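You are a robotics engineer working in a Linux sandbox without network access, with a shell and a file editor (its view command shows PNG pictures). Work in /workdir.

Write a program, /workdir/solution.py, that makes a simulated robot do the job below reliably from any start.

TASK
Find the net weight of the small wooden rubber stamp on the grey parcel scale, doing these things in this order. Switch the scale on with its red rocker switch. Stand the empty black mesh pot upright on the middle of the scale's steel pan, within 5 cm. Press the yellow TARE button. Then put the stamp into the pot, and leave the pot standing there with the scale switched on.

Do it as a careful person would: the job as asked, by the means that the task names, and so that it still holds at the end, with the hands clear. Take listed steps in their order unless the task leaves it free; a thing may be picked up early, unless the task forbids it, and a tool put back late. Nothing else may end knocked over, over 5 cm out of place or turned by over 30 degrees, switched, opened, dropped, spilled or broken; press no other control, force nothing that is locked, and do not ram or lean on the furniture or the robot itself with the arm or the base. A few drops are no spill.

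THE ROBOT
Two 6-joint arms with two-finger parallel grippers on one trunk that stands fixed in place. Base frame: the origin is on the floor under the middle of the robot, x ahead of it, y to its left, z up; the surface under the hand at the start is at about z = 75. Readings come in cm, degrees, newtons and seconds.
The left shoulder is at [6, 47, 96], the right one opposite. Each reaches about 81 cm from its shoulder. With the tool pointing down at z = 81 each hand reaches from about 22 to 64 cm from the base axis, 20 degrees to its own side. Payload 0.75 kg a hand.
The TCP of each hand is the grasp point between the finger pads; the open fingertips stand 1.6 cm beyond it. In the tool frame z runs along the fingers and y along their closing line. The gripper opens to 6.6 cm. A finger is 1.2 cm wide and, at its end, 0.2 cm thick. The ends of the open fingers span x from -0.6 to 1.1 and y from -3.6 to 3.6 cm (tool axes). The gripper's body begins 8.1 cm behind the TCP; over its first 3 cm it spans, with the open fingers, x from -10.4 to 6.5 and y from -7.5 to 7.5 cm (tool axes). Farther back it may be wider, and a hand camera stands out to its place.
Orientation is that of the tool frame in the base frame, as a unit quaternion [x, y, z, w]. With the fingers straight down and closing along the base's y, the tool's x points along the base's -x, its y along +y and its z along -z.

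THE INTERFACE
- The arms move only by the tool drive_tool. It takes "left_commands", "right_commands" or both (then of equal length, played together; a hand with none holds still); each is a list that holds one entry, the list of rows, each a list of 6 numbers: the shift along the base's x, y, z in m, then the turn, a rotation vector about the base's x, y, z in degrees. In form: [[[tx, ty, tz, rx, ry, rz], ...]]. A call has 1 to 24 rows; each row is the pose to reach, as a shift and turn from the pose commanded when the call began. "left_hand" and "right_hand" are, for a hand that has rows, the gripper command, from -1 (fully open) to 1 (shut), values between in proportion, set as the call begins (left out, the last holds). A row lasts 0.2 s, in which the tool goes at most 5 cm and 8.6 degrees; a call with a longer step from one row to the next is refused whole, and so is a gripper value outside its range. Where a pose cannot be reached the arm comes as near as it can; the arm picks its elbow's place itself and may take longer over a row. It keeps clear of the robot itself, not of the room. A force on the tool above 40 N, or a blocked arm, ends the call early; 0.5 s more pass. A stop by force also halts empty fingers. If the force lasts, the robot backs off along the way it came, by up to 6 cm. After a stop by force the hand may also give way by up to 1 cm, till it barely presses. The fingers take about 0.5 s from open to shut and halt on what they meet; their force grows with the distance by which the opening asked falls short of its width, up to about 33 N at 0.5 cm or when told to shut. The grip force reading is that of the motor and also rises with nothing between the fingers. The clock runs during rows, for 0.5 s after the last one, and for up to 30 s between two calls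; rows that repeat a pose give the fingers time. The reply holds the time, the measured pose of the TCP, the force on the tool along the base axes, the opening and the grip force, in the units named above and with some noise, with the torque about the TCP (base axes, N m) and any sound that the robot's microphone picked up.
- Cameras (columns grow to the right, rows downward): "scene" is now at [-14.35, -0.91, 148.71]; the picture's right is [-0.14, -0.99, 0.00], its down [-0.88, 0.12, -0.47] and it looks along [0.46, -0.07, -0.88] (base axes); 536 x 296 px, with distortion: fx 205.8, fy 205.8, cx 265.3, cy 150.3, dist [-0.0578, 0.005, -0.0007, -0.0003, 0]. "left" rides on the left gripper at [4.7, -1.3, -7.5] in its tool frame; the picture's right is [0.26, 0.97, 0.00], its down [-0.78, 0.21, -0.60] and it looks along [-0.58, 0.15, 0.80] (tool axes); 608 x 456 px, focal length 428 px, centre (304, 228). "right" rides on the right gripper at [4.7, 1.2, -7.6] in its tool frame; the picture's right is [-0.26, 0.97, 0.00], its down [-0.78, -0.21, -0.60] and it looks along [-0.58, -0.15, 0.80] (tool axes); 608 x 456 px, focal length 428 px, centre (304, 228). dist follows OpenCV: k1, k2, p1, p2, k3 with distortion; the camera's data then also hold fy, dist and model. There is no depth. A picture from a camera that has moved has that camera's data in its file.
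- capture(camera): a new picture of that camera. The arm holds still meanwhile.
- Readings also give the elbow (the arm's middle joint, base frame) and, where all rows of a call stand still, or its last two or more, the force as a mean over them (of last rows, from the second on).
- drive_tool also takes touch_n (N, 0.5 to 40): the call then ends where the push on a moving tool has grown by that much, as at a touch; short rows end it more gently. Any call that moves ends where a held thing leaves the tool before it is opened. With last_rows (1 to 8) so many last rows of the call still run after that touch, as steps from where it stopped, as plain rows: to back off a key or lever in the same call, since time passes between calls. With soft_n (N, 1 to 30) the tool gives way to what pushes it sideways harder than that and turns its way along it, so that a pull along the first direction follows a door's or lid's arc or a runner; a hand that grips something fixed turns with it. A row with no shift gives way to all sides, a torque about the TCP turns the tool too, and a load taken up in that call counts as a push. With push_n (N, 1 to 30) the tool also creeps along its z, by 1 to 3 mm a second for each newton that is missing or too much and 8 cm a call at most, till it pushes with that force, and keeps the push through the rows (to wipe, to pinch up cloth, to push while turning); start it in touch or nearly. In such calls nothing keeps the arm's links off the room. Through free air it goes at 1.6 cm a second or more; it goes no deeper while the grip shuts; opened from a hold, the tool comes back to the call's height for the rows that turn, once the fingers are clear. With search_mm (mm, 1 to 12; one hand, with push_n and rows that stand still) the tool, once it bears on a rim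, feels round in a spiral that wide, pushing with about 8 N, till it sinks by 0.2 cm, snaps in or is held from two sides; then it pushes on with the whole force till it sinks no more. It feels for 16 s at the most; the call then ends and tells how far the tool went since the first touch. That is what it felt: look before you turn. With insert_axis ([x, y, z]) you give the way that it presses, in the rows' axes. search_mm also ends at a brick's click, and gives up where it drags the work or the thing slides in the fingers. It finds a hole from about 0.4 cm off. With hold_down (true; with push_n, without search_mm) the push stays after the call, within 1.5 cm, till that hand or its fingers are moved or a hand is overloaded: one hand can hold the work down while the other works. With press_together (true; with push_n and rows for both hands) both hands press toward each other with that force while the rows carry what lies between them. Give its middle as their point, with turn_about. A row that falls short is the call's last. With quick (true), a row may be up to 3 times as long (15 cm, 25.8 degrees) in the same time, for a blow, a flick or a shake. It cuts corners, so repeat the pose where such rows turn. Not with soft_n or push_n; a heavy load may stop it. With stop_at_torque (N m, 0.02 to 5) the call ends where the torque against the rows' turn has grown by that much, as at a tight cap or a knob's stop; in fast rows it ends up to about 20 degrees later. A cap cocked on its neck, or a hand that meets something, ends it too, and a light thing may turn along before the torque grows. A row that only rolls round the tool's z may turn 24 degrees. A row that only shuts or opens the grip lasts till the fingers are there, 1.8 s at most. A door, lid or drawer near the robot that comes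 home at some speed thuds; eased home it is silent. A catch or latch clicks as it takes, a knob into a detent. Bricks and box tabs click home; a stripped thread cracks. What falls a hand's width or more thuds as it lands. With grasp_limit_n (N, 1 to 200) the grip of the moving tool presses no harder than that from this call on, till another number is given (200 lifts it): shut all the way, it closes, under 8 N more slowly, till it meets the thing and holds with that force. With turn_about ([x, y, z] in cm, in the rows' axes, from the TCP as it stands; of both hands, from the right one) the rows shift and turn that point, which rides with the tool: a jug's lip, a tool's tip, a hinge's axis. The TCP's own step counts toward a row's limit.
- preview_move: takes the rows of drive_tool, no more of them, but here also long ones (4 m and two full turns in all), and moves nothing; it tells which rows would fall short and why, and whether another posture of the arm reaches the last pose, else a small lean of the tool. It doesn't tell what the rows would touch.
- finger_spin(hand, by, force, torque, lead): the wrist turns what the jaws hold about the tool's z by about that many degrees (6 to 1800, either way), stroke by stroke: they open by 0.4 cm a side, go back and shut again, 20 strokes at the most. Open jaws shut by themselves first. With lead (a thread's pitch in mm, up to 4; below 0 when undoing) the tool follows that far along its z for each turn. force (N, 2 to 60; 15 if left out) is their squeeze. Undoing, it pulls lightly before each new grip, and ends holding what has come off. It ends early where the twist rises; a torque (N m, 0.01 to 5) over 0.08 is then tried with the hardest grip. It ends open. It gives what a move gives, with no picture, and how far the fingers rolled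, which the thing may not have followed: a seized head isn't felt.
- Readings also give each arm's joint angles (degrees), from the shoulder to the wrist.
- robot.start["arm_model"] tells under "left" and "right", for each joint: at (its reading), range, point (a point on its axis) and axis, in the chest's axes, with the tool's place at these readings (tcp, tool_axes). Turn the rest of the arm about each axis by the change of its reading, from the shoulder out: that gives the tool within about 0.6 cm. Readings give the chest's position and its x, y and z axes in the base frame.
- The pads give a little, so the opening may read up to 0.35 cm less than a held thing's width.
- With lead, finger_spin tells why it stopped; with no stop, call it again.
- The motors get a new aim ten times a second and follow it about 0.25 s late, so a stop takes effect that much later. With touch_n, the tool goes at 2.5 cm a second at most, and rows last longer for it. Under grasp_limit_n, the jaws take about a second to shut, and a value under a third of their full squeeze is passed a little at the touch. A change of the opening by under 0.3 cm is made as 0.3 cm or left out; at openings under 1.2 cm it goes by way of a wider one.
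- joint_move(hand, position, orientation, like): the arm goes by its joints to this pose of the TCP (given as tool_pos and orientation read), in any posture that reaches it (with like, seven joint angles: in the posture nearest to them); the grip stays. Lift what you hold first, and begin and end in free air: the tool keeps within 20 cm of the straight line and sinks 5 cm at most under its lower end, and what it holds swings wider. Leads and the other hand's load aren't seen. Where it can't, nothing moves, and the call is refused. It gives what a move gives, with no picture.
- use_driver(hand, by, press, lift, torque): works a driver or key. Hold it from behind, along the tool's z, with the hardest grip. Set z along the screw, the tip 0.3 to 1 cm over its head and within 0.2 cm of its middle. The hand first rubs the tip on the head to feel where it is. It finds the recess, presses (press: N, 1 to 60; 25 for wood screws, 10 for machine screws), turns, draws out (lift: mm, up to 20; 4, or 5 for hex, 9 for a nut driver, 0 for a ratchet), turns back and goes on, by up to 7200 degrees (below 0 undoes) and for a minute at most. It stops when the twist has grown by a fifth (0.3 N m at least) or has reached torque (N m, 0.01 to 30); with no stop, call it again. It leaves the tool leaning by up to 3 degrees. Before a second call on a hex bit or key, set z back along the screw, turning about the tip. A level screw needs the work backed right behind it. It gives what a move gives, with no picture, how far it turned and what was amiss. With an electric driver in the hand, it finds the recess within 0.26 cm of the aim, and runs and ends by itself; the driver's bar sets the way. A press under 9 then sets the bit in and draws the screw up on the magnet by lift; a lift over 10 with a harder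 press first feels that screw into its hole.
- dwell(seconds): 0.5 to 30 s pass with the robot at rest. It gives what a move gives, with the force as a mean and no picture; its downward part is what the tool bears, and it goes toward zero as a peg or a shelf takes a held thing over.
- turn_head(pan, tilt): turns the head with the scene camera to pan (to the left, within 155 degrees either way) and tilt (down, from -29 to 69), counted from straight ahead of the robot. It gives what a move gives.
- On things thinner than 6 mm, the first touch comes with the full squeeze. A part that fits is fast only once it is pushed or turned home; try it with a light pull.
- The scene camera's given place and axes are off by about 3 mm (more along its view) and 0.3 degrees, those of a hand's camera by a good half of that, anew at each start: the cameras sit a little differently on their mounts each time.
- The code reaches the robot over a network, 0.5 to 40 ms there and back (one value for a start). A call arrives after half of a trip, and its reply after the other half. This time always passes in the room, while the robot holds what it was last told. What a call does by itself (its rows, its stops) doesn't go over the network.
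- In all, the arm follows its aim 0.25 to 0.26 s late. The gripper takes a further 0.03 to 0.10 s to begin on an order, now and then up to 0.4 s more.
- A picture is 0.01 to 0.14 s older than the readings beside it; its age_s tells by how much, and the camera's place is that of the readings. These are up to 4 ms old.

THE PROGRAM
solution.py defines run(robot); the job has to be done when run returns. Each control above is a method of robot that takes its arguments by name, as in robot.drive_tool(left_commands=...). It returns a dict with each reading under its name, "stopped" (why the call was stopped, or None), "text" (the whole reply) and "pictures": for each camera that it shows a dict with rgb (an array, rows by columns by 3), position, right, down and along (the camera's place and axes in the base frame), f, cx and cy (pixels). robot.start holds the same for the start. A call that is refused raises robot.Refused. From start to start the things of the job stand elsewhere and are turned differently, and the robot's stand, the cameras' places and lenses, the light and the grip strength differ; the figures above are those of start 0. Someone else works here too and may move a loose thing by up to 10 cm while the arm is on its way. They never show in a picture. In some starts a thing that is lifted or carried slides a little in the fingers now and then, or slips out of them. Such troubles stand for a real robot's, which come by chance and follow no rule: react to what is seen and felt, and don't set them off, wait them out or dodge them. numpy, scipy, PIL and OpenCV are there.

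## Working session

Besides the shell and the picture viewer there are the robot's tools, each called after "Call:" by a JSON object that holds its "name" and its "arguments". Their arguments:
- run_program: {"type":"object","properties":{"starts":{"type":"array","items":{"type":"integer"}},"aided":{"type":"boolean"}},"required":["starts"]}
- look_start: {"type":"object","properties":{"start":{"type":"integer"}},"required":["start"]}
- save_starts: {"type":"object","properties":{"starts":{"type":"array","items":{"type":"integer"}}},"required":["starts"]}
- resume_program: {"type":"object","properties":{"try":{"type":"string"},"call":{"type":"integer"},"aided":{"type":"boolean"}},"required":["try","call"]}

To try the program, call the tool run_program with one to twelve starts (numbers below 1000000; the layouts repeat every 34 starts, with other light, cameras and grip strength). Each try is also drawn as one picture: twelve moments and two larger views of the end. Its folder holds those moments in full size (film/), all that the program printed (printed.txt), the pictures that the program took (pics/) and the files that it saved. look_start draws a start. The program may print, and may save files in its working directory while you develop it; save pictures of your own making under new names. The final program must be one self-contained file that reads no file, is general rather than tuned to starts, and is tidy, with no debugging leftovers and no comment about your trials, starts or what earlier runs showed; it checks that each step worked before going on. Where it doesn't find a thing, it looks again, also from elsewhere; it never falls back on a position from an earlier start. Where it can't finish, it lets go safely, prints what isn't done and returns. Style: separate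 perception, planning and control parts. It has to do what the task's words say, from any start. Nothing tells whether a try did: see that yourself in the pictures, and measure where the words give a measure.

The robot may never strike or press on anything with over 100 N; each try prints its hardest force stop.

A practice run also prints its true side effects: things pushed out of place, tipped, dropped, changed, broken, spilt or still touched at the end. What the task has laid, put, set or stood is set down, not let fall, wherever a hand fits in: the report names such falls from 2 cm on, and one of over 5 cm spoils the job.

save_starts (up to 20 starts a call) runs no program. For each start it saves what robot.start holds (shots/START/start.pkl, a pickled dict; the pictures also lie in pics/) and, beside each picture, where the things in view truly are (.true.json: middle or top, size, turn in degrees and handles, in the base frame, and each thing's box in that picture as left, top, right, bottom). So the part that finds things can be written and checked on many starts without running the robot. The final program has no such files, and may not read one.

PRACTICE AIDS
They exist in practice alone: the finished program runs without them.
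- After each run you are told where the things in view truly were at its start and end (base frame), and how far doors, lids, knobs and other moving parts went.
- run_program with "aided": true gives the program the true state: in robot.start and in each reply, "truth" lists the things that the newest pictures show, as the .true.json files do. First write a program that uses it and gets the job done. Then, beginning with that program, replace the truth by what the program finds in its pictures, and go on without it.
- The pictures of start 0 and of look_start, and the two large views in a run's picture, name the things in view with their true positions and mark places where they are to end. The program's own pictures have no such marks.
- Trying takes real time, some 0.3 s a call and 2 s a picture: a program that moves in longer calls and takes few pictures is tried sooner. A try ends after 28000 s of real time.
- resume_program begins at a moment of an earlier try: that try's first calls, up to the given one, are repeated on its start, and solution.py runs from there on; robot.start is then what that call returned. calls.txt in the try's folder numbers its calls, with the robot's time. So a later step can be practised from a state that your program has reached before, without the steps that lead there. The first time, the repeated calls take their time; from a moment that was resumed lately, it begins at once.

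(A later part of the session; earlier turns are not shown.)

Call:
{"name": "run_program", "arguments": {"starts": [114,115,116,117,118,119,120,121,122,123,124,125], "aided": true}}

```text
start 114: the program ran to its end; ended at 528 s after 234 calls; force stops 0; side effects: none; picture: runs/025_start114/film.png
truly, at the start (base frame, cm): scale switch middle [43.2, 17.7, 79.6], turned to -8.0 degrees (shut -8.0, open 8.0); pen pot middle [56.0, -28.8, 79.9], turned 169.0 degrees; scale platter top [58.3, 3.6, 81.0], turned -171.0 degrees; tare button middle [49.6, 18.8, 79.6], slid to -0.0 (shut 0.0, open 0.3); rubber stamp middle [44.3, 41.5, 78.7], turned 47.0 degrees; pen pot top [56.0, -28.8, 75.4], turned 169.0 degrees; parcel scale middle [57.9, 6.6, 78.1], turned -171.0 degrees; sleeve snippet middle [60.8, 33.6, 75.1], turned -90.0 degrees; marker pen middle [45.0, 55.0, 75.9], turned -90.0 degrees
truly, at the end (base frame, cm): scale switch middle [43.1, 17.7, 79.6], turned to 8.0 degrees (shut -8.0, open 8.0); pen pot middle [56.6, 4.0, 85.8], turned -134.0 degrees; tare button middle [49.6, 18.8, 79.6], slid to -0.0 (shut 0.0, open 0.3); rubber stamp middle [56.5, 4.0, 85.1], turned 47.0 degrees; marker pen middle [45.0, 55.0, 75.9], turned -90.0 degrees
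truly, parts that move: scale switch turns from -8 (shut) to 8 (open) degrees: -8 at the start, -8 to 8 on the way, 8 at the end; tare button slides from 0 (shut) to 3 (open) mm: -0 at the start, -0 to 2.4 on the way, -0 at the end; pressure roller turns from 0 (shut) to 360 (open) degrees: 0 at the start, 0 to 0 on the way, 0 at the end; tape hub turns from 0 (shut) to 360 (open) degrees: 0 at the start, 0 to 0 on the way, 0 at the end; tape brake turns from 0 (shut) to 7 (open) degrees: -0 at the start, -0 to -0 on the way, -0 at the end
Setback: the pot can't be found.
Setback: the pot stands too far from the middle of the pan.
The stamp's net weight is 35 g.

start 115: the program ran to its end; ended at 265 s after 154 calls; force stops 0; side effects: none; picture: runs/025_start115/film.png
truly, at the start (base frame, cm): scale switch middle [28.5, 1.0, 79.5], turned to -8.0 degrees (shut -8.0, open 8.0); pen pot middle [40.0, -18.7, 79.9], turned 36.0 degrees; scale platter top [43.5, 15.3, 80.8], turned -84.0 degrees; tare button middle [27.8, 7.4, 79.5], slid to -0.0 (shut 0.0, open 0.3); rubber stamp middle [51.7, 44.4, 78.7], turned -11.0 degrees; pen pot top [40.0, -18.7, 75.4], turned 36.0 degrees; parcel scale middle [40.5, 15.0, 77.9], turned -84.0 degrees
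truly, at the end (base frame, cm): scale switch middle [28.5, 0.9, 79.5], turned to 8.0 degrees (shut -8.0, open 8.0); pen pot middle [41.6, 12.4, 85.7], turned 64.0 degrees; scale platter top [43.5, 15.3, 80.8], turned -84.0 degrees; tare button middle [27.8, 7.4, 79.5], slid to -0.0 (shut 0.0, open 0.3); rubber stamp middle [41.6, 12.2, 84.9], turned -56.0 degrees; marker pen middle [45.0, 55.0, 75.9], turned -90.0 degrees; parcel scale middle [40.5, 15.0, 77.9], turned -84.0 degrees
truly, parts that move: scale switch turns from -8 (shut) to 8 (open) degrees: -8 at the start, -8 to 8 on the way, 8 at the end; tare button slides from 0 (shut) to 3 (open) mm: -0 at the start, -0 to 3 on the way, -0 at the end; pressure roller turns from 0 (shut) to 360 (open) degrees: 0 at the start, 0 to 0 on the way, 0 at the end; short carton flap turns from 0 (shut) to 120 (open) degrees: 120 at the start, 120 to 120 on the way, 120 at the end
The stamp's net weight is 35 g.

start 116: the program ran to its end; ended at 262 s after 147 calls; force stops 0; side effects: none; picture: runs/025_start116/film.png
truly, at the start (base frame, cm): scale switch middle [27.3, -10.6, 79.5], turned to -8.0 degrees (shut -8.0, open 8.0); pen pot middle [43.5, -29.9, 79.9], turned -56.0 degrees; scale platter top [43.7, 2.1, 80.8], turned -90.0 degrees; tare button middle [27.3, -4.1, 79.5], slid to -0.0 (shut 0.0, open 0.3); rubber stamp middle [35.2, 39.0, 78.7], turned 141.0 degrees; pen pot top [43.5, -29.9, 75.4], turned -56.0 degrees; parcel scale middle [40.7, 2.1, 77.9], turned -90.0 degrees; sleeve snippet middle [60.8, 28.6, 75.1], turned -90.0 degrees
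truly, at the end (base frame, cm): scale switch middle [27.3, -10.6, 79.5], turned to 8.0 degrees (shut -8.0, open 8.0); pen pot middle [43.6, 2.7, 85.7], turned -41.0 degrees; tare button middle [27.3, -4.1, 79.5], slid to -0.0 (shut 0.0, open 0.3); rubber stamp middle [43.9, 2.6, 84.9], turned 79.0 degrees; pen pot top [43.6, 2.7, 81.2], turned -41.0 degrees; marker pen middle [45.0, 50.0, 75.9], turned -90.0 degrees
truly, parts that move: scale switch turns from -8 (shut) to 8 (open) degrees: -8 at the start, -8 to 8 on the way, 8 at the end; tare button slides from 0 (shut) to 3 (open) mm: -0 at the start, -0 to 2.1 on the way, -0 at the end; pressure roller turns from 0 (shut) to 360 (open) degrees: 0 at the start, 0 to 0 on the way, 0 at the end
The stamp's net weight is 35 g.

start 117: the program ran to its end; ended at 295 s after 173 calls; force stops 0; side effects: none; picture: runs/025_start117/film.png
truly, at the start (base frame, cm): scale switch middle [45.7, -16.4, 79.8], turned to -8.0 degrees (shut -8.0, open 8.0); pen pot middle [34.4, -32.8, 79.9], turned 84.0 degrees; scale platter top [58.8, -0.3, 81.0], turned -77.0 degrees; tare button middle [44.3, -10.1, 79.7], slid to -0.0 (shut 0.0, open 0.3); rubber stamp middle [42.0, 27.4, 78.7], turned 33.0 degrees; pen pot top [34.4, -32.8, 75.4], turned 84.0 degrees; parcel scale middle [55.9, -1.0, 78.1], turned -77.0 degrees; sleeve snippet middle [60.8, 23.6, 75.1], turned -90.0 degrees
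truly, at the end (base frame, cm): scale switch middle [45.7, -16.4, 79.8], turned to 8.0 degrees (shut -8.0, open 8.0); pen pot middle [57.5, 3.3, 85.8], turned 88.0 degrees; scale platter top [58.8, -0.3, 81.0], turned -77.0 degrees; tare button middle [44.3, -10.1, 79.7], slid to -0.0 (shut 0.0, open 0.3); rubber stamp middle [57.4, 3.6, 85.1], turned 51.0 degrees; pen pot top [57.6, 3.2, 81.3], turned 88.0 degrees; marker pen middle [45.0, 45.0, 75.9], turned -90.0 degrees
truly, parts that move: scale switch turns from -8 (shut) to 8 (open) degrees: -8 at the start, -8 to 8 on the way, 8 at the end; tare button slides from 0 (shut) to 3 (open) mm: -0 at the start, -0 to 2.9 on the way, -0 at the end; pressure roller turns from 0 (shut) to 360 (open) degrees: 0 at the start, 0 to 0 on the way, 0 at the end; tape hub turns from 0 (shut) to 360 (open) degrees: 0 at the start, 0 to 0 on the way, 0 at the end; tape brake turns from 0 (shut) to 7 (open) degrees: -0 at the start, -0 to -0 on the way, -0 at the end
Setback: the pot isn't where it was seen.
The stamp's net weight is 35 g.

start 118: the program ran to its end; ended at 326 s after 203 calls; force stops 0; side effects: none; picture: runs/025_start118/film.png
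truly, at the start (base frame, cm): scale switch middle [34.6, -12.9, 79.6], turned to -8.0 degrees (shut -8.0, open 8.0); pen pot middle [29.2, -29.1, 79.9], turned -176.0 degrees; scale platter top [52.6, -2.6, 81.0], turned -98.0 degrees; tare button middle [35.5, -6.5, 79.6], slid to -0.0 (shut 0.0, open 0.3); rubber stamp middle [41.6, 28.8, 78.7], turned -82.0 degrees; pen pot top [29.2, -29.1, 75.4], turned -176.0 degrees; parcel scale middle [49.7, -2.2, 78.1], turned -98.0 degrees
truly, at the end (base frame, cm): scale switch middle [34.6, -12.9, 79.6], turned to 8.0 degrees (shut -8.0, open 8.0); pen pot middle [50.2, -0.9, 85.9], turned -171.0 degrees; scale platter top [52.6, -2.6, 81.0], turned -98.0 degrees; tare button middle [35.5, -6.5, 79.6], slid to -0.0 (shut 0.0, open 0.3); rubber stamp middle [50.6, -0.9, 85.1], turned -57.0 degrees; marker pen middle [35.0, 50.0, 75.9], turned -90.0 degrees; sleeve offcut middle [53.2, -54.8, 75.0], turned -89.0 degrees; sleeve offcut middle [50.5, -61.0, 75.1], turned -90.0 degrees; sleeve offcut middle [57.1, -49.4, 74.7], turned -90.0 degrees; sleeve offcut middle [58.5, -35.9, 74.7], turned -90.0 degrees
truly, parts that move: scale switch turns from -8 (shut) to 8 (open) degrees: -8 at the start, -8 to 8 on the way, 8 at the end; tare button slides from 0 (shut) to 3 (open) mm: -0 at the start, -0 to 3 on the way, -0 at the end; pressure roller turns from 0 (shut) to 360 (open) degrees: 0 at the start, 0 to 0 on the way, 0 at the end; tape hub turns from 0 (shut) to 360 (open) degrees: 0 at the start, 0 to 0 on the way, 0 at the end; tape brake turns from 0 (shut) to 7 (open) degrees: -0 at the start, -0 to -0 on the way, -0 at the end
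The stamp's net weight is 35 g.

start 119: the program ran to its end; ended at 234 s after 147 calls; force stops 0; side effects: none; picture: runs/025_start119/film.png
truly, at the start (base frame, cm): scale switch middle [37.8, -11.6, 79.5], turned to -8.0 degrees (shut -8.0, open 8.0); pen pot middle [45.0, -27.4, 79.9], turned 172.0 degrees; scale platter top [53.2, 2.3, 80.8], turned -86.0 degrees; tare button middle [37.3, -5.1, 79.5], slid to -0.0 (shut 0.0, open 0.3); rubber stamp middle [46.0, 28.8, 78.7], turned 15.0 degrees; pen pot top [45.0, -27.4, 75.4], turned 172.0 degrees; parcel scale middle [50.2, 2.1, 77.9], turned -86.0 degrees
truly, at the end (base frame, cm): scale switch middle [37.8, -11.6, 79.5], turned to 8.0 degrees (shut -8.0, open 8.0); pen pot middle [50.6, 3.6, 85.7], turned 176.0 degrees; tare button middle [37.3, -5.1, 79.5], slid to -0.0 (shut 0.0, open 0.3); rubber stamp middle [50.7, 3.0, 84.9], turned 26.0 degrees; marker pen middle [50.0, 45.0, 75.9], turned -90.0 degrees
truly, parts that move: scale switch turns from -8 (shut) to 8 (open) degrees: -8 at the start, -8 to 8 on the way, 8 at the end; tare button slides from 0 (shut) to 3 (open) mm: -0 at the start, -0 to 2.2 on the way, -0 at the end; pressure roller turns from 0 (shut) to 360 (open) degrees: 0 at the start, 0 to 0 on the way, 0 at the end
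The stamp's net weight is 35 g.

start 120: the program ran to its end; ended at 267 s after 155 calls; force stops 0; side effects: none; picture: runs/025_start120/film.png
truly, at the start (base frame, cm): scale switch middle [33.8, -5.7, 79.5], turned to -8.0 degrees (shut -8.0, open 8.0); pen pot middle [49.2, -24.6, 79.9], turned -96.0 degrees; scale platter top [47.8, 9.6, 80.8], turned -80.0 degrees; tare button middle [32.7, 0.7, 79.5], slid to -0.0 (shut 0.0, open 0.3); rubber stamp middle [52.3, 42.1, 78.7], turned -169.0 degrees; pen pot top [49.2, -24.6, 75.4], turned -96.0 degrees; parcel scale middle [44.8, 9.1, 77.9], turned -80.0 degrees
truly, at the end (base frame, cm): scale switch middle [33.8, -5.7, 79.5], turned to 8.0 degrees (shut -8.0, open 8.0); pen pot middle [46.1, 7.3, 85.7], turned -71.0 degrees; scale platter top [47.8, 9.6, 80.8], turned -80.0 degrees; tare button middle [32.7, 0.7, 79.5], slid to -0.0 (shut 0.0, open 0.3); rubber stamp middle [46.1, 7.6, 84.9], turned 142.0 degrees; marker pen middle [45.0, 55.0, 75.9], turned -90.0 degrees
truly, parts that move: scale switch turns from -8 (shut) to 8 (open) degrees: -8 at the start, -8 to 8 on the way, 8 at the end; tare button slides from 0 (shut) to 3 (open) mm: -0 at the start, -0 to 2.7 on the way, -0 at the end; pressure roller turns from 0 (shut) to 360 (open) degrees: 0 at the start, 0 to 0 on the way, 0 at the end
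The stamp's net weight is 35 g.

start 121: the program ran to its end; ended at 503 s after 271 calls; force stops 0; side effects: none; picture: runs/025_start121/film.png
truly, at the start (base frame, cm): scale switch middle [54.8, 10.3, 79.5], turned to -8.0 degrees (shut -8.0, open 8.0); pen pot middle [49.9, -33.6, 79.9], turned 99.0 degrees; scale platter top [38.8, -2.9, 80.8], turned 92.0 degrees; tare button middle [55.0, 3.8, 79.5], slid to -0.0 (shut 0.0, open 0.3); rubber stamp middle [36.7, 33.3, 78.7], turned -113.0 degrees; pen pot top [49.9, -33.6, 75.4], turned 99.0 degrees; parcel scale middle [41.8, -2.8, 77.9], turned 92.0 degrees; sleeve snippet middle [60.8, 28.6, 75.1], turned -90.0 degrees
truly, at the end (base frame, cm): scale switch middle [54.8, 10.3, 79.5], turned to 8.0 degrees (shut -8.0, open 8.0); pen pot middle [37.9, -2.6, 85.7], turned 139.0 degrees; tare button middle [55.0, 3.8, 79.5], slid to -0.0 (shut 0.0, open 0.3); rubber stamp middle [37.9, -2.5, 84.9], turned -61.0 degrees; pen pot top [37.9, -2.6, 81.2], turned 139.0 degrees; marker pen middle [45.0, 50.0, 75.9], turned -90.0 degrees
truly, parts that move: scale switch turns from -8 (shut) to 8 (open) degrees: -8 at the start, -8 to 8 on the way, 8 at the end; tare button slides from 0 (shut) to 3 (open) mm: -0 at the start, -0 to 2.4 on the way, -0 at the end; pressure roller turns from 0 (shut) to 360 (open) degrees: 0 at the start, 0 to 0 on the way, 0 at the end; tape hub turns from 0 (shut) to 360 (open) degrees: 0 at the start, 0 to 0 on the way, 0 at the end; tape brake turns from 0 (shut) to 7 (open) degrees: -0 at the start, -0 to -0 on the way, -0 at the end
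Setback: the stamp has slipped out of the fingers.
Setback: the stamp isn't where it was seen.
The stamp's net weight is 35 g.

start 122: the program ran to its end; ended at 258 s after 167 calls; force stops 0; side effects: none; picture: runs/025_start122/film.png
truly, at the start (base frame, cm): scale switch middle [63.8, 19.2, 79.8], turned to -8.0 degrees (shut -8.0, open 8.0); pen pot middle [46.3, -30.3, 79.9], turned -168.0 degrees; scale platter top [55.0, 0.4, 80.9], turned 117.0 degrees; tare button middle [66.8, 13.4, 79.8], slid to -0.0 (shut 0.0, open 0.3); rubber stamp middle [34.7, 30.9, 78.7], turned 116.0 degrees; pen pot top [46.3, -30.3, 75.4], turned -168.0 degrees; daylight lamp box middle [55.3, 91.0, 86.3], turned -87.0 degrees; parcel scale middle [57.7, 1.8, 78.1], turned 117.0 degrees; marker pen middle [45.0, 50.0, 75.9], turned -90.0 degrees; long carton flap middle [65.7, 99.0, 105.2], turned to 120.0 degrees (shut 0.0, open 120.0); daylight lamp box middle [55.5, 104.0, 86.3], turned -94.0 degrees
truly, at the end (base frame, cm): scale switch middle [63.8, 19.2, 79.8], turned to 8.0 degrees (shut -8.0, open 8.0); pen pot middle [51.8, 1.5, 85.8], turned -159.0 degrees; scale platter top [55.0, 0.4, 80.9], turned 117.0 degrees; tare button middle [66.8, 13.4, 79.8], slid to -0.0 (shut 0.0, open 0.3); rubber stamp middle [51.5, 1.7, 85.1], turned 126.0 degrees; marker pen middle [45.0, 50.0, 75.9], turned -90.0 degrees
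truly, parts that move: scale switch turns from -8 (shut) to 8 (open) degrees: -8 at the start, -8 to 8 on the way, 8 at the end; tare button slides from 0 (shut) to 3 (open) mm: -0 at the start, -0 to 3 on the way, -0 at the end; long carton flap turns from 0 (shut) to 120 (open) degrees: 120 at the start, 120 to 120 on the way, 120 at the end; pressure roller turns from 0 (shut) to 360 (open) degrees: 0 at the start, 0 to 0 on the way, 0 at the end; tape hub turns from 0 (shut) to 360 (open) degrees: 0 at the start, 0 to 0 on the way, 0 at the end; tape brake turns from 0 (shut) to 7 (open) degrees: -0 at the start, -0 to -0 on the way, -0 at the end
The stamp's net weight is 35 g.

start 123: the program ran to its end; ended at 286 s after 180 calls; force stops 0; side effects: none; picture: runs/025_start123/film.png
truly, at the start (base frame, cm): scale switch middle [61.4, -12.5, 79.9], turned to -8.0 degrees (shut -8.0, open 8.0); pen pot middle [34.6, -36.8, 79.9], turned -119.0 degrees; scale platter top [43.6, -1.9, 80.9], turned 21.0 degrees; tare button middle [55.3, -14.9, 79.8], slid to -0.0 (shut 0.0, open 0.3); rubber stamp middle [46.2, 27.2, 78.7], turned -24.0 degrees; pen pot top [34.6, -36.8, 75.4], turned -119.0 degrees; parcel scale middle [44.7, -4.7, 78.1], turned 21.0 degrees; sleeve snippet middle [50.8, 18.6, 75.1], turned -90.0 degrees
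truly, at the end (base frame, cm): scale switch middle [61.4, -12.5, 79.9], turned to 8.0 degrees (shut -8.0, open 8.0); pen pot middle [41.4, -0.6, 85.8], turned -73.0 degrees; scale platter top [43.6, -1.9, 80.9], turned 21.0 degrees; tare button middle [55.3, -14.9, 79.8], slid to -0.0 (shut 0.0, open 0.3); rubber stamp middle [41.4, -0.4, 85.1], turned -68.0 degrees; pen pot top [41.4, -0.6, 81.3], turned -73.0 degrees; marker pen middle [35.0, 40.0, 75.9], turned -90.0 degrees; sleeve offcut middle [58.5, -45.9, 74.7], turned -90.0 degrees; sleeve offcut middle [53.5, -59.6, 74.7], turned -90.0 degrees; crumpled tape scrap middle [59.7, 41.8, 75.8], turned -112.0 degrees; sleeve offcut middle [60.4, 37.7, 75.6], turned -90.0 degrees; daylight lamp box middle [45.3, 81.0, 86.3], turned -87.0 degrees
truly, parts that move: scale switch turns from -8 (shut) to 8 (open) degrees: -8 at the start, -8 to 8 on the way, 8 at the end; tare button slides from 0 (shut) to 3 (open) mm: -0 at the start, -0 to 2.5 on the way, -0 at the end; pressure roller turns from 0 (shut) to 360 (open) degrees: 0 at the start, 0 to 0 on the way, 0 at the end; tape hub turns from 0 (shut) to 360 (open) degrees: 0 at the start, 0 to 0 on the way, 0 at the end; tape brake turns from 0 (shut) to 7 (open) degrees: -0 at the start, -0 to -0 on the way, -0 at the end; short carton flap turns from 0 (shut) to 120 (open) degrees: 120 at the start, 120 to 120 on the way, 120 at the end
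Setback: the pot has slipped out of the fingers.
The stamp's net weight is 35 g.

start 124: the program ran to its end; ended at 336 s after 181 calls; force stops 0; side effects: none; picture: runs/025_start124/film.png
truly, at the start (base frame, cm): scale switch middle [35.6, -7.7, 79.5], turned to -8.0 degrees (shut -8.0, open 8.0); pen pot middle [31.8, -20.9, 79.9], turned 39.0 degrees; scale platter top [52.0, 5.0, 80.8], turned -90.0 degrees; tare button middle [35.6, -1.2, 79.5], slid to -0.0 (shut 0.0, open 0.3); rubber stamp middle [40.8, 37.5, 78.7], turned 136.0 degrees; pen pot top [31.8, -20.9, 75.4], turned 39.0 degrees; parcel scale middle [49.0, 5.0, 77.9], turned -90.0 degrees; sleeve snippet middle [60.8, 28.6, 75.1], turned -90.0 degrees
truly, at the end (base frame, cm): scale switch middle [35.6, -7.7, 79.5], turned to 8.0 degrees (shut -8.0, open 8.0); pen pot middle [49.3, 4.7, 85.7], turned 84.0 degrees; tare button middle [35.6, -1.2, 79.5], slid to -0.0 (shut 0.0, open 0.3); rubber stamp middle [49.4, 4.6, 84.9], turned 77.0 degrees; marker pen middle [45.0, 50.0, 75.9], turned -90.0 degrees
truly, parts that move: scale switch turns from -8 (shut) to 8 (open) degrees: -8 at the start, -8 to 8 on the way, 8 at the end; tare button slides from 0 (shut) to 3 (open) mm: -0 at the start, -0 to 2.1 on the way, -0 at the end; pressure roller turns from 0 (shut) to 360 (open) degrees: 0 at the start, 0 to 0 on the way, 0 at the end; tape hub turns from 0 (shut) to 360 (open) degrees: 0 at the start, 0 to 0 on the way, 0 at the end
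Setback: the pot isn't where it was seen.
The stamp's net weight is 35 g.

start 125: the program ran to its end; ended at 275 s after 179 calls; force stops 0; side effects: none; picture: runs/025_start125/film.png
truly, at the start (base frame, cm): scale switch middle [63.8, -7.5, 79.8], turned to -8.0 degrees (shut -8.0, open 8.0); pen pot middle [42.1, -31.8, 79.9], turned -14.0 degrees; scale platter top [50.3, 8.3, 81.0], turned 3.0 degrees; tare button middle [57.3, -7.8, 79.8], slid to -0.0 (shut 0.0, open 0.3); rubber stamp middle [44.9, 35.5, 78.7], turned 90.0 degrees; pen pot top [42.1, -31.8, 75.4], turned -14.0 degrees; parcel scale middle [50.5, 5.3, 78.1], turned 3.0 degrees; sleeve snippet middle [50.8, 28.6, 75.1], turned -90.0 degrees; sleeve offcut middle [56.3, -35.6, 74.5], turned -90.0 degrees; sleeve offcut middle [58.5, -35.9, 74.7], turned -90.0 degrees
truly, at the end (base frame, cm): scale switch middle [63.8, -7.5, 79.8], turned to 8.0 degrees (shut -8.0, open 8.0); pen pot middle [48.2, 6.2, 85.8], turned -11.0 degrees; scale platter top [50.3, 8.3, 81.0], turned 3.0 degrees; tare button middle [57.3, -7.8, 79.8], slid to -0.0 (shut 0.0, open 0.3); rubber stamp middle [48.2, 6.3, 85.1], turned 88.0 degrees; marker pen middle [35.0, 50.0, 75.9], turned -90.0 degrees; sleeve offcut middle [53.2, -54.8, 75.0], turned -89.0 degrees; sleeve offcut middle [50.5, -61.0, 75.1], turned -90.0 degrees; sleeve offcut middle [57.1, -49.4, 74.7], turned -90.0 degrees; sleeve offcut middle [58.5, -35.9, 74.7], turned -90.0 degrees; sleeve offcut middle [60.4, 47.7, 75.6], turned -90.0 degrees
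truly, parts that move: scale switch turns from -8 (shut) to 8 (open) degrees: -8 at the start, -8 to 8 on the way, 8 at the end; tare button slides from 0 (shut) to 3 (open) mm: -0 at the start, -0 to 1.8 on the way, -0 at the end; pressure roller turns from 0 (shut) to 360 (open) degrees: 0 at the start, 0 to 0 on the way, 0 at the end; tape hub turns from 0 (shut) to 360 (open) degrees: 0 at the start, 0 to 0 on the way, 0 at the end; tape brake turns from 0 (shut) to 7 (open) degrees: -0 at the start, -0 to -0 on the way, -0 at the end
The stamp's net weight is 35 g.
```

```bash
cd /workdir && ls && wc -l src/*.py && cat mk.sh && cat dev/sm.sh && cat runs/025_start114/trace.txt | head -150
```

```text
chk.py
dev
m0.png
m1.png
m2.png
m3.png
mk.sh
pics
runs
shots
solution.py
src
start0
summ.py
   84 src/a_head.py
  131 src/b_shapes.py
  343 src/c_vision.py
  361 src/d_plan.py
  249 src/e_hand.py
  372 src/f_job.py
 1540 total
#!/bin/sh
cd /workdir
if [ "$1" = final ]; then cat src/*.py > solution.py; else cat src/*.py dev/hook.py > solution.py; fi
python3 -c "import ast;ast.parse(open('solution.py').read())"
#!/bin/sh
# summary of a run prefix
for d in /workdir/runs/$1_start*; do echo "== $(basename $d) $(grep -c '^ #' $d/trace.txt) drives; $(tail -1 $d/trace.txt)"; grep -n 'SETBACK\|stopped in\|LOWERING\|Traceback\|Error\|out of reach\|LCD\|PUSH\|thud' $d/trace.txt | sed 's/stopped in row.*/STOP/; s/stops so far.*N//' | cut -c1-150 | tr '\n' '|' ; echo; done
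 #1 t=3.3 r n=13 d=[ -5.45 -35.09   1.98]  -> [28.98, -44.37, 105.75] F [10.9, 2.5, 4.9] op 6.6 0.1 e103 
 #2 t=5.8 l n=10 d=[-7.8  23.9   1.83]  -> [28.91, 44.26, 105.44] F [11.3, -2.6, 4.3] op 6.6 0.1 e104 
   scene pot 0.65 [ 55.73 -28.09  75.  ] 
   scene pot 0.70 [ 56.2  -29.18  75.  ] lying
   scene pot 0.61 [ 57.03 -27.02  75.  ] lying
   scene pot 0.59 [ 47.92 -25.26  75.  ] lying
   scene pot 0.69 [ 55.55 -28.08  75.  ] 
   scene pot 0.67 [ 55.94 -29.04  75.  ] lying
   scene pot 0.59 [ 47.65 -25.01  75.  ] lying
   scene pot 0.66 [ 55.92 -28.14  75.  ] 
   scene pot 0.68 [ 56.21 -29.31  75.01] lying
   scene pot 0.67 [ 56.93 -28.26  75.  ] lying
   scene pot 0.65 [ 57.26 -27.09  75.  ] lying
 #9 t=38.8 r n=11 d=[20.78 12.96 -8.25]  -> [49.35, -31.59, 97.15] F [-21.7, -8.5, -6.9] op 6.6 0.1 e54 
 #11 t=48.1 r n=6 d=[-3.45  0.4   1.28]  -> [46.25, -31.01, 97.56] F [20.2, 8.4, 4.1] op 6.6 0.1 e64 
   -> p [ 55.13 -29.65  75.23] correction [-2.58 -2.9   0.  ] tilt 9 q [ 22.  34.  64.  -0.  92. -25.]
LOCATED scale [57.33  7.3  75.01] lean 0 yaw -171 true [58.3, 3.6, 81.0] None -171.0
LOCATED pot [ 55.13 -29.65  75.23] lean 0 yaw -2 true [56.0, -28.8, 79.9] 0 169.0
 #13 t=58.8 r n=9 d=[-17.47 -13.31   7.14]  -> [28.96, -44.21, 106.0] F [12.0, 2.3, 4.5] op 6.6 0.1 e102 
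 #14 t=63.3 l n=20 d=[ 12.66 -26.23  -8.9 ]  -> [41.01, 18.6, 96.36] F [-11.3, 9.5, -4.0] op 6.6 0.1 e78 
 #15 t=64.7 l n=4 d=[ 0.01  0.01 -5.54]  -> [41.33, 18.22, 91.43] F [3.2, -3.4, 6.6] op 6.6 0.1 e83 
fit001_display find_close #16 score 0.98 pan 0.00/0.00 rocker 1.00/1.00 tare 0.96/0.51 display 1.00/0.12 p [58.69  3.98 81.46] lean 3.3 true [58.3, 3.6, 81.0] tilt None
   -> p [58.92  4.52 81.11] correction [ 3.04 -1.29  0.  ] tilt 8 q [ -39.   29.   83.    0.   59. -140.]
 #17 t=71.7 l n=6 d=[ 0.33 -0.27 -5.43]  -> [41.65, 17.81, 85.86] F [3.6, -2.8, 5.4] op 6.6 0.0 e87 
 #18 t=73.2 l n=5 d=[ 0.43 -0.19  1.66]  -> [41.56, 17.97, 85.94] F [-2.4, 1.2, -6.6] op 6.6 0.2 e87 
 #19 t=74.8 l n=5 d=[ 0.24 -0.24  0.56]  -> [41.7, 17.87, 86.01] F [-1.8, 0.3, -8.7] op 6.6 0.2 e87 
 #20 t=76.3 l n=5 d=[-0.08 -0.04  0.39]  -> [41.86, 17.82, 86.62] F [6.0, -3.5, -6.1] op 6.6 0.0 e87 
fit002_display find_close #21 score 0.87 pan 0.20/0.02 rocker 0.96/1.00 tare 0.79/0.76 display 0.00/0.00 p [58.96  4.57 81.34] lean 1.8 true [58.3, 3.6, 81.0] tilt None
   -> p [58.79  4.54 80.9 ] correction [ 2.7   0.47 -0.04] tilt 8 q [ -38.   33.   87.   -4.   49. -137.]
 #22 t=81.0 l n=3 d=[0. 0. 0.] g=1.00 -> [41.81, 17.77, 86.61] F [-2.7, 1.2, -7.4] op 0.0 25.1 e87 
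 #23 t=83.2 l n=8 d=[-0.59  0.43 -5.29]  -> [41.63, 17.82, 83.25] F [3.6, -2.1, 6.4] op 0.0 24.3 e91 
 #24 t=84.7 l n=5 d=[ 0.17  0.1  -0.35]  -> [41.52, 17.95, 82.66] F [-7.3, 5.2, 2.1] op 0.0 24.4 e91 
 #25 t=86.2 l n=5 d=[ 0.03 -0.2   0.11]  -> [41.47, 18.04, 82.55] F [-9.5, 7.5, 2.4] op 0.0 24.7 e91 
 #26 t=87.7 l n=5 d=[ 0.28 -0.31  0.79]  -> [41.57, 17.96, 82.69] F [-5.3, 4.9, -1.7] op 0.0 24.4 e90 
 #27 t=89.2 l n=5 d=[ 0.23 -0.22  0.5 ]  -> [41.69, 17.83, 82.82] F [-4.7, 5.4, -3.0] op 0.0 24.7 e90 
 #28 t=90.3 l n=3 d=[-0.44  0.35 -1.51]  -> [41.73, 17.71, 82.39] F [-6.4, 5.9, 2.5] op 0.0 25.0 e90 
 #29 t=91.5 l n=3 d=[-0.02  0.07 -0.25]  -> [41.7, 17.71, 82.31] F [-0.9, 0.4, 5.4] op 0.0 24.3 e90 
 #30 t=92.6 l n=3 d=[-0.01  0.07 -0.25]  -> [41.79, 17.68, 82.16] F [3.0, -2.6, 6.5] op 0.0 24.9 e90 
 #31 t=93.7 l n=3 d=[-0.06  0.09 -0.25]  -> [41.71, 17.73, 81.98] F [2.7, -3.9, 6.1] op 0.0 24.5 e91 
 #32 t=94.8 l n=3 d=[-0.01  0.06 -0.25]  -> [41.76, 17.74, 81.85] F [4.3, -4.9, 9.6] op 0.0 24.0 e91 
 #33 t=95.9 l n=3 d=[-0.04  0.05 -0.25]  -> [41.76, 17.74, 81.85] F [-0.1, -0.6, 12.3] op 0.0 25.1 e91 
 #34 t=97.0 l n=3 d=[-0.04  0.05 -0.25]  -> [41.68, 17.79, 81.51] F [-1.1, -1.0, 9.8] op 0.0 24.7 e91  heard: click
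 #35 t=99.0 l n=7 d=[ 0.63 -0.75  3.01]  -> [41.68, 17.78, 82.12] F [-1.8, 1.6, -7.9] op 0.0 24.3 e90 
PUSH True
 #36 t=100.5 l n=5 d=[0.02 0.32 5.98]  -> [41.88, 17.79, 88.22] F [0.7, -1.6, -7.8] op 0.0 24.2 e87 
 #37 t=102.0 l n=3 d=[0. 0. 0.] g=-1.00 -> [41.95, 17.78, 88.36] F [5.8, -4.6, -4.8] op 6.6 0.1 e87 
 #38 t=103.9 l n=6 d=[0.05 0.01 8.96]  -> [42.32, 17.66, 97.15] F [-1.2, -0.8, -8.3] op 6.6 0.1 e77 
 #39 t=106.0 l n=8 d=[14.72  1.46 -1.26]  -> [56.88, 19.0, 97.07] F [-16.8, 9.0, -3.3] op 6.6 0.1 e61 
 #40 t=107.3 l n=4 d=[-0.41  0.09 -5.42]  -> [56.67, 19.06, 92.37] F [4.1, -3.6, 6.8] op 6.6 0.0 e67 
fit003_display find_close #41 score 1.00 pan 1.00/0.09 rocker 1.00/0.21 tare 1.00/1.00 display 1.00/1.00 p [58.67  3.92 81.11] lean 0.1 true [58.3, 3.6, 81.0] tilt None
   -> p [58.7   3.93 81.11] correction [ 2.73  0.36 -0.04] tilt 26 q [ -29.   41.   67.   -1.   44. -163.]
LCD '0' shown 1.00
 #42 t=108.9 l n=4 d=[ 0.21 -0.09  6.73]  -> [56.7, 19.06, 96.46] F [-2.0, 0.9, -7.9] op 6.6 0.0 e62 
 #43 t=112.0 l n=13 d=[-28.01  25.23   7.77]  -> [29.35, 44.07, 106.71] F [11.5, -2.6, 4.9] op 6.6 0.1 e102 
   scene pot 0.68 [ 55.72 -28.09  75.  ] 
   scene pot 0.56 [ 56.87 -28.11  75.  ] 
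   scene pot 0.67 [ 55.81 -28.08  75.  ] 
   scene pot 0.66 [ 56.2  -29.11  75.01] lying
   scene pot 0.66 [ 56.96 -28.15  74.99] lying
   scene pot 0.57 [ 56.58 -29.86  74.99] lying
   scene pot 0.72 [ 56.14 -28.21  74.99] 
   scene pot 0.71 [ 55.58 -28.05  75.  ] 
   scene pot 0.71 [ 55.59 -28.07  75.  ] 
   scene pot 0.77 [ 56.17 -28.9   75.  ] lying
   scene pot 0.59 [ 47.7  -25.13  75.  ] lying
   scene pot 0.59 [ 48.17 -24.19  75.  ] lying
   scene pot 0.69 [ 55.87 -28.13  75.01] 
   scene pot 0.67 [ 55.92 -28.1   75.  ] 
   scene pot 0.56 [ 56.88 -28.2   74.99] 
   scene pot 0.69 [ 56.29 -29.28  75.  ] lying
   scene pot 0.66 [ 56.99 -28.27  74.99] lying
   scene pot 0.59 [ 48.05 -25.46  75.  ] lying
 #50 t=144.6 r n=10 d=[20.73 13.09 -8.36]  -> [49.1, -31.16, 97.34] F [-21.2, -9.2, -6.7] op 6.6 0.0 e54 
 #52 t=153.4 r n=6 d=[-3.28  0.2   1.52]  -> [46.17, -31.02, 97.84] F [18.9, 8.2, 4.0] op 6.6 0.0 e64 
 #54 t=163.3 r n=9 d=[-17.35 -13.3    6.85]  -> [28.85, -44.17, 105.97] F [10.8, 1.5, 3.0] op 6.6 0.2 e104 
 #55 t=166.0 l n=11 d=[ 16.02 -24.75  -9.22]  -> [44.54, 19.96, 97.08] F [-11.2, 9.9, -2.1] op 6.6 0.1 e89 
 #57 t=178.2 l n=9 d=[ -4.23 -20.06   5.62]  -> [40.77, -0.15, 102.4] F [-9.5, 17.0, -3.8] op 6.6 0.1 e64 
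 #59 t=190.5 l n=17 d=[-11.87  44.35   2.97]  -> [29.18, 43.52, 106.21] F [11.7, -3.9, 5.9] op 6.6 0.0 e103 
 #60 t=192.4 r n=7 d=[14.26 -3.8  -8.07]  -> [42.51, -48.04, 97.83] F [-15.8, 1.4, -5.9] op 6.6 0.0 e82 
 #62 t=201.0 r n=7 d=[-13.94   3.92   7.73]  -> [29.24, -44.28, 105.63] F [11.7, -0.2, 4.1] op 6.6 0.1 e103 
 #63 t=203.1 l n=8 d=[19.36 -2.74 -8.64]  -> [47.84, 41.13, 97.23] F [-14.0, 4.0, -2.1] op 6.6 0.1 e99 
 #65 t=213.8 l n=8 d=[-19.39   3.28   8.14]  -> [29.1, 44.18, 105.76] F [11.0, -1.9, 2.9] op 6.6 0.1 e103 
 #66 t=216.3 r n=10 d=[ 1.64 12.53 -8.13]  -> [30.32, -31.63, 97.49] F [-9.4, -6.4, -3.1] op 6.6 0.1 e101 
 #68 t=226.5 r n=7 d=[ -1.85 -12.62   7.7 ]  -> [28.97, -44.02, 105.31] F [11.3, 2.6, 3.3] op 6.6 0.0 e104 
 #69 t=229.2 l n=11 d=[ -0.13 -24.94  -8.53]  -> [28.68, 19.42, 97.52] F [1.0, 0.9, 6.1] op 6.6 0.0 e108 
 #71 t=240.2 l n=9 d=[ -2.95 -21.21   0.02]  -> [25.86, -1.52, 96.63] F [-5.8, 16.9, -2.9] op 6.6 0.1 e75 
 #73 t=252.9 l n=17 d=[ 2.94 45.89  8.52]  -> [29.19, 43.94, 105.64] F [12.0, -2.6, 3.4] op 6.6 0.2 e103 
 #74 t=254.8 r n=7 d=[-2.76 -3.68 -7.83]  -> [26.02, -47.98, 97.88] F [1.4, 0.5, 6.4] op 6.6 0.0 e116 
 #76 t=262.7 r n=5 d=[2.92 3.77 7.97]  -> [28.7, -44.28, 104.9] F [-0.2, -1.0, -7.4] op 6.6 0.0 e105 
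 #77 t=264.5 l n=6 d=[ 4.63 -3.   -8.39]  -> [33.38, 41.02, 97.78] F [1.6, 1.4, 7.2] op 6.6 0.1 e120 
SETBACK the pot can't be found
PRINT Setback: the pot can't be found.
 #79 t=273.6 l n=6 d=[-4.16  3.11  7.55]  -> [29.04, 44.15, 104.83] F [-9.2, 0.3, -10.4] op 6.6 0.1 e105 
   scene pot 0.66 [ 56.19 -28.09  74.99] 
   scene pot 0.64 [ 55.69 -28.08  75.01] 
   scene pot 0.75 [ 56.52 -28.9   75.  ] lying
   scene pot 0.62 [ 57.08 -27.04  75.  ] lying
   scene pot 0.59 [ 47.94 -25.27  75.  ] lying
   scene pot 0.70 [ 55.5  -28.09  75.  ] 
   scene pot 0.69 [ 55.92 -29.04  75.  ] lying
   scene pot 0.60 [ 56.92 -27.11  75.  ] lying
   scene pot 0.59 [ 47.66 -25.01  75.  ] lying
   scene pot 0.67 [ 55.94 -28.12  75.  ] 
   scene pot 0.73 [ 56.08 -29.86  75.  ] lying
   scene pot 0.66 [ 56.94 -28.27  75.  ] lying
   scene pot 0.59 [ 48.06 -25.44  75.  ] lying
 #86 t=304.8 r n=10 d=[21.27 13.14 -7.8 ]  -> [50.07, -31.18, 97.29] F [-22.3, -8.2, -7.0] op 6.6 0.1 e51 
   -> p [ 55.82 -29.23  75.69] correction [-2.08 -4.57  0.  ] tilt 8 q [20. 42. 51.  0. 97.  0.]
LOCATED scale [57.37  7.29 75.  ] lean 0 yaw -171 true [58.3, 3.6, 81.0] None -171.0
LOCATED pot [ 55.82 -29.23  75.69] lean 0 yaw -0 true [56.0, -28.8, 79.9] 0 169.0
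 #88 t=313.6 r n=10 d=[-21.39 -13.19   7.78]  -> [29.09, -44.17, 105.31] F [12.0, 1.8, 4.6] op 6.6 0.0 e102 
   scene stamp 0.98 [44.54 42.48 74.98] 
LOCATED stamp [44.54 42.48 74.98] lean 0 yaw 43 true [44.3, 41.5, 78.7] 0 47.0
 #91 t=322.7 r n=24 d=[24.14 17.75 -8.96]  -> [52.53, -26.85, 95.94] F [-15.2, -5.4, -2.7] op 6.6 0.2 e81 
 #92 t=323.6 r n=2 d=[0. 0. 0.]  -> [52.57, -26.83, 95.93] F [-14.6, -6.0, -2.0] op 6.6 0.1 e81 
fit004_foot find_close #93 score 0.94 rim 1.00/0.77 foot 0.85/0.96 p [ 54.74 -28.34  75.06] lean 4.7 true [56.0, -28.8, 79.9] tilt 0
   -> p [ 56.26 -29.07  75.34] correction [-2.01 -4.2   0.  ] tilt 29 q [ 18.  28.  81.  20.  50. 138.]
 #94 t=325.7 r n=7 d=[ 0.5  -0.01 -7.78]  -> [53.18, -26.37, 88.75] F [3.9, 1.8, 7.1] op 6.6 0.0 e84 
 #95 t=327.2 r n=5 d=[ 0.4  -0.09  1.81]  -> [53.12, -26.66, 88.65] F [-5.0, -0.6, -8.0] op 6.6 0.1 e84 
 #96 t=328.7 r n=5 d=[0.1  0.24 0.75]  -> [53.26, -26.62, 89.06] F [1.9, -0.4, -6.8] op 6.6 0.1 e84 
fit005_foot find_close #97 score 0.95 rim 1.00/0.75 foot 0.89/0.71 p [ 56.49 -28.97  75.3 ] lean 0.7 true [56.0, -28.8, 79.9] tilt 0
   -> p [ 56.31 -28.98  75.26] correction [-2.02 -3.49  0.01] tilt 29 q [ 16.  35.  84.  28.  42. 130.]
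 #98 t=331.0 r n=8 d=[-0.4   0.06 -6.57]  -> [53.41, -26.44, 84.7] F [5.4, -0.1, 5.8] op 6.6 0.1 e87 
 #99 t=332.5 r n=5 d=[ 0.12  0.04 -0.16]  -> [53.27, -26.37, 84.21] F [-10.6, -1.9, 2.2] op 6.6 0.0 e87 
fit006_foot find_close #100 score 0.95 rim 1.00/0.37 foot 0.89/0.73 p [ 56.39 -29.    75.19] lean 0.1 true [56.0, -28.8, 79.9] tilt 0
   -> p [ 56.39 -29.02  75.2 ] correction [-2.17 -3.48  0.02] tilt 30 q [ 16.  40.  87.  34.  35. 123.]
 #101 t=334.2 r n=5 d=[ 0.22 -0.33 -0.04]  -> [53.31, -26.65, 84.0] F [-16.3, -3.2, 1.3] op 6.6 0.1 e87 
 #102 t=335.7 r n=5 d=[0.44 0.38 1.64]  -> [53.54, -26.61, 84.15] F [-5.5, -2.2, -5.5] op 6.6 0.0 e86 
 #103 t=337.2 r n=5 d=[-0.32  0.05 -0.1 ]  -> [53.53, -26.45, 84.22] F [9.3, 0.9, -3.7] op 6.6 0.0 e86 
 #104 t=338.7 r n=3 d=[0. 0. 0.] g=1.00 -> [53.51, -26.35, 84.26] F [10.2, 1.1, -0.6] op 0.38 32.7 e86 
 #105 t=340.6 r n=7 d=[0.07 0.08 8.43]  -> [53.55, -26.31, 91.89] F [-1.6, -0.4, -9.9] op 0.22 33.1 e81 
fit007_foot find_held #106 score 0.86 rim 1.00/0.09 foot 0.67/0.52 p [ 57.3  -27.03  82.59] lean 8.1 true [56.8, -27.3, 86.8] tilt 8
   HELD [-2.95  3.38  9.  ] moved [ 1.68 -0.46  1.25] turned [1.3  8.21 1.52]
 #107 t=344.9 r n=17 d=[-3.79 29.65 -1.41]  -> [50.16, 3.33, 91.78] F [-22.6, -23.6, -4.1] op 0.22 33.8 e36 
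fit008_foot find_held #108 score 1.00 rim 1.00/0.09 foot 1.00/0.53 p [55.19  4.37 83.37] lean 13.6 true [53.9, 4.7, 87.6] tilt 16
   HELD [-2.73  3.43  8.83] moved [ 0.22  0.05 -0.17] turned [-0.91  1.16  1.87]
 #109 t=346.8 r n=5 d=[-0.12 -0.63 -1.75]  -> [49.9, 3.11, 90.86] F [-21.2, -19.1, -1.1] op 0.22 33.4 e35 
fit009_foot find_held #110 score 0.98 rim 1.00/0.09 foot 0.96/0.53 p [54.93  4.42 82.56] lean 13.0 true [53.8, 4.8, 86.6] tilt 15
   HELD [-2.71  3.49  8.74] moved [ 0.02  0.06 -0.09] turned [-0.21 -0.02 -0.18]
 #111 t=348.3 r n=3 d=[-0.02  0.01 -0.48]  -> [49.94, 3.12, 90.86] F [-3.5, -2.2, 6.5] op 0.22 33.2 e35 
 #112 t=349.4 r n=3 d=[-0.02 -0.01 -0.25]  -> [49.98, 3.22, 90.81] F [10.7, 11.0, 11.1] op 0.22 33.2 e36 
 #113 t=350.7 r n=3 d=[0. 0. 0.] g=-0.16 -> [50.01, 3.15, 90.51] F [8.1, 7.6, 7.9] op 3.82 0.1 e36 
 #114 t=352.2 r n=5 d=[-1.07 -1.46  7.85]  -> [48.99, 1.65, 95.12] F [10.7, 11.6, -2.7] op 3.82 0.1 e36 
 #115 t=353.6 r n=3 d=[0. 0. 0.] g=-1.00 -> [49.04, 1.6, 95.23] F [18.3, 18.7, -0.1] op 6.6 0.1 e36 
 #116 t=357.5 r n=17 d=[-20.39 -45.88   9.17]  -> [28.9, -44.2, 107.6] F [12.2, 2.4, 6.2] op 6.6 0.1 e99 
   scene pot 0.90 [53.39  6.02 80.81] 
LOCATED scale [57.33  7.29 75.  ] lean 0 yaw -171 true [58.3, 3.6, 81.0] None -171.0
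LOCATED pot [53.39  6.02 80.81] lean 0 yaw 1 true [53.5, 5.4, 85.8] 1 -133.0
SETBACK the pot stands too far from the middle of the pan
PRINT Setback: the pot stands too far from the middle of the pan.
```

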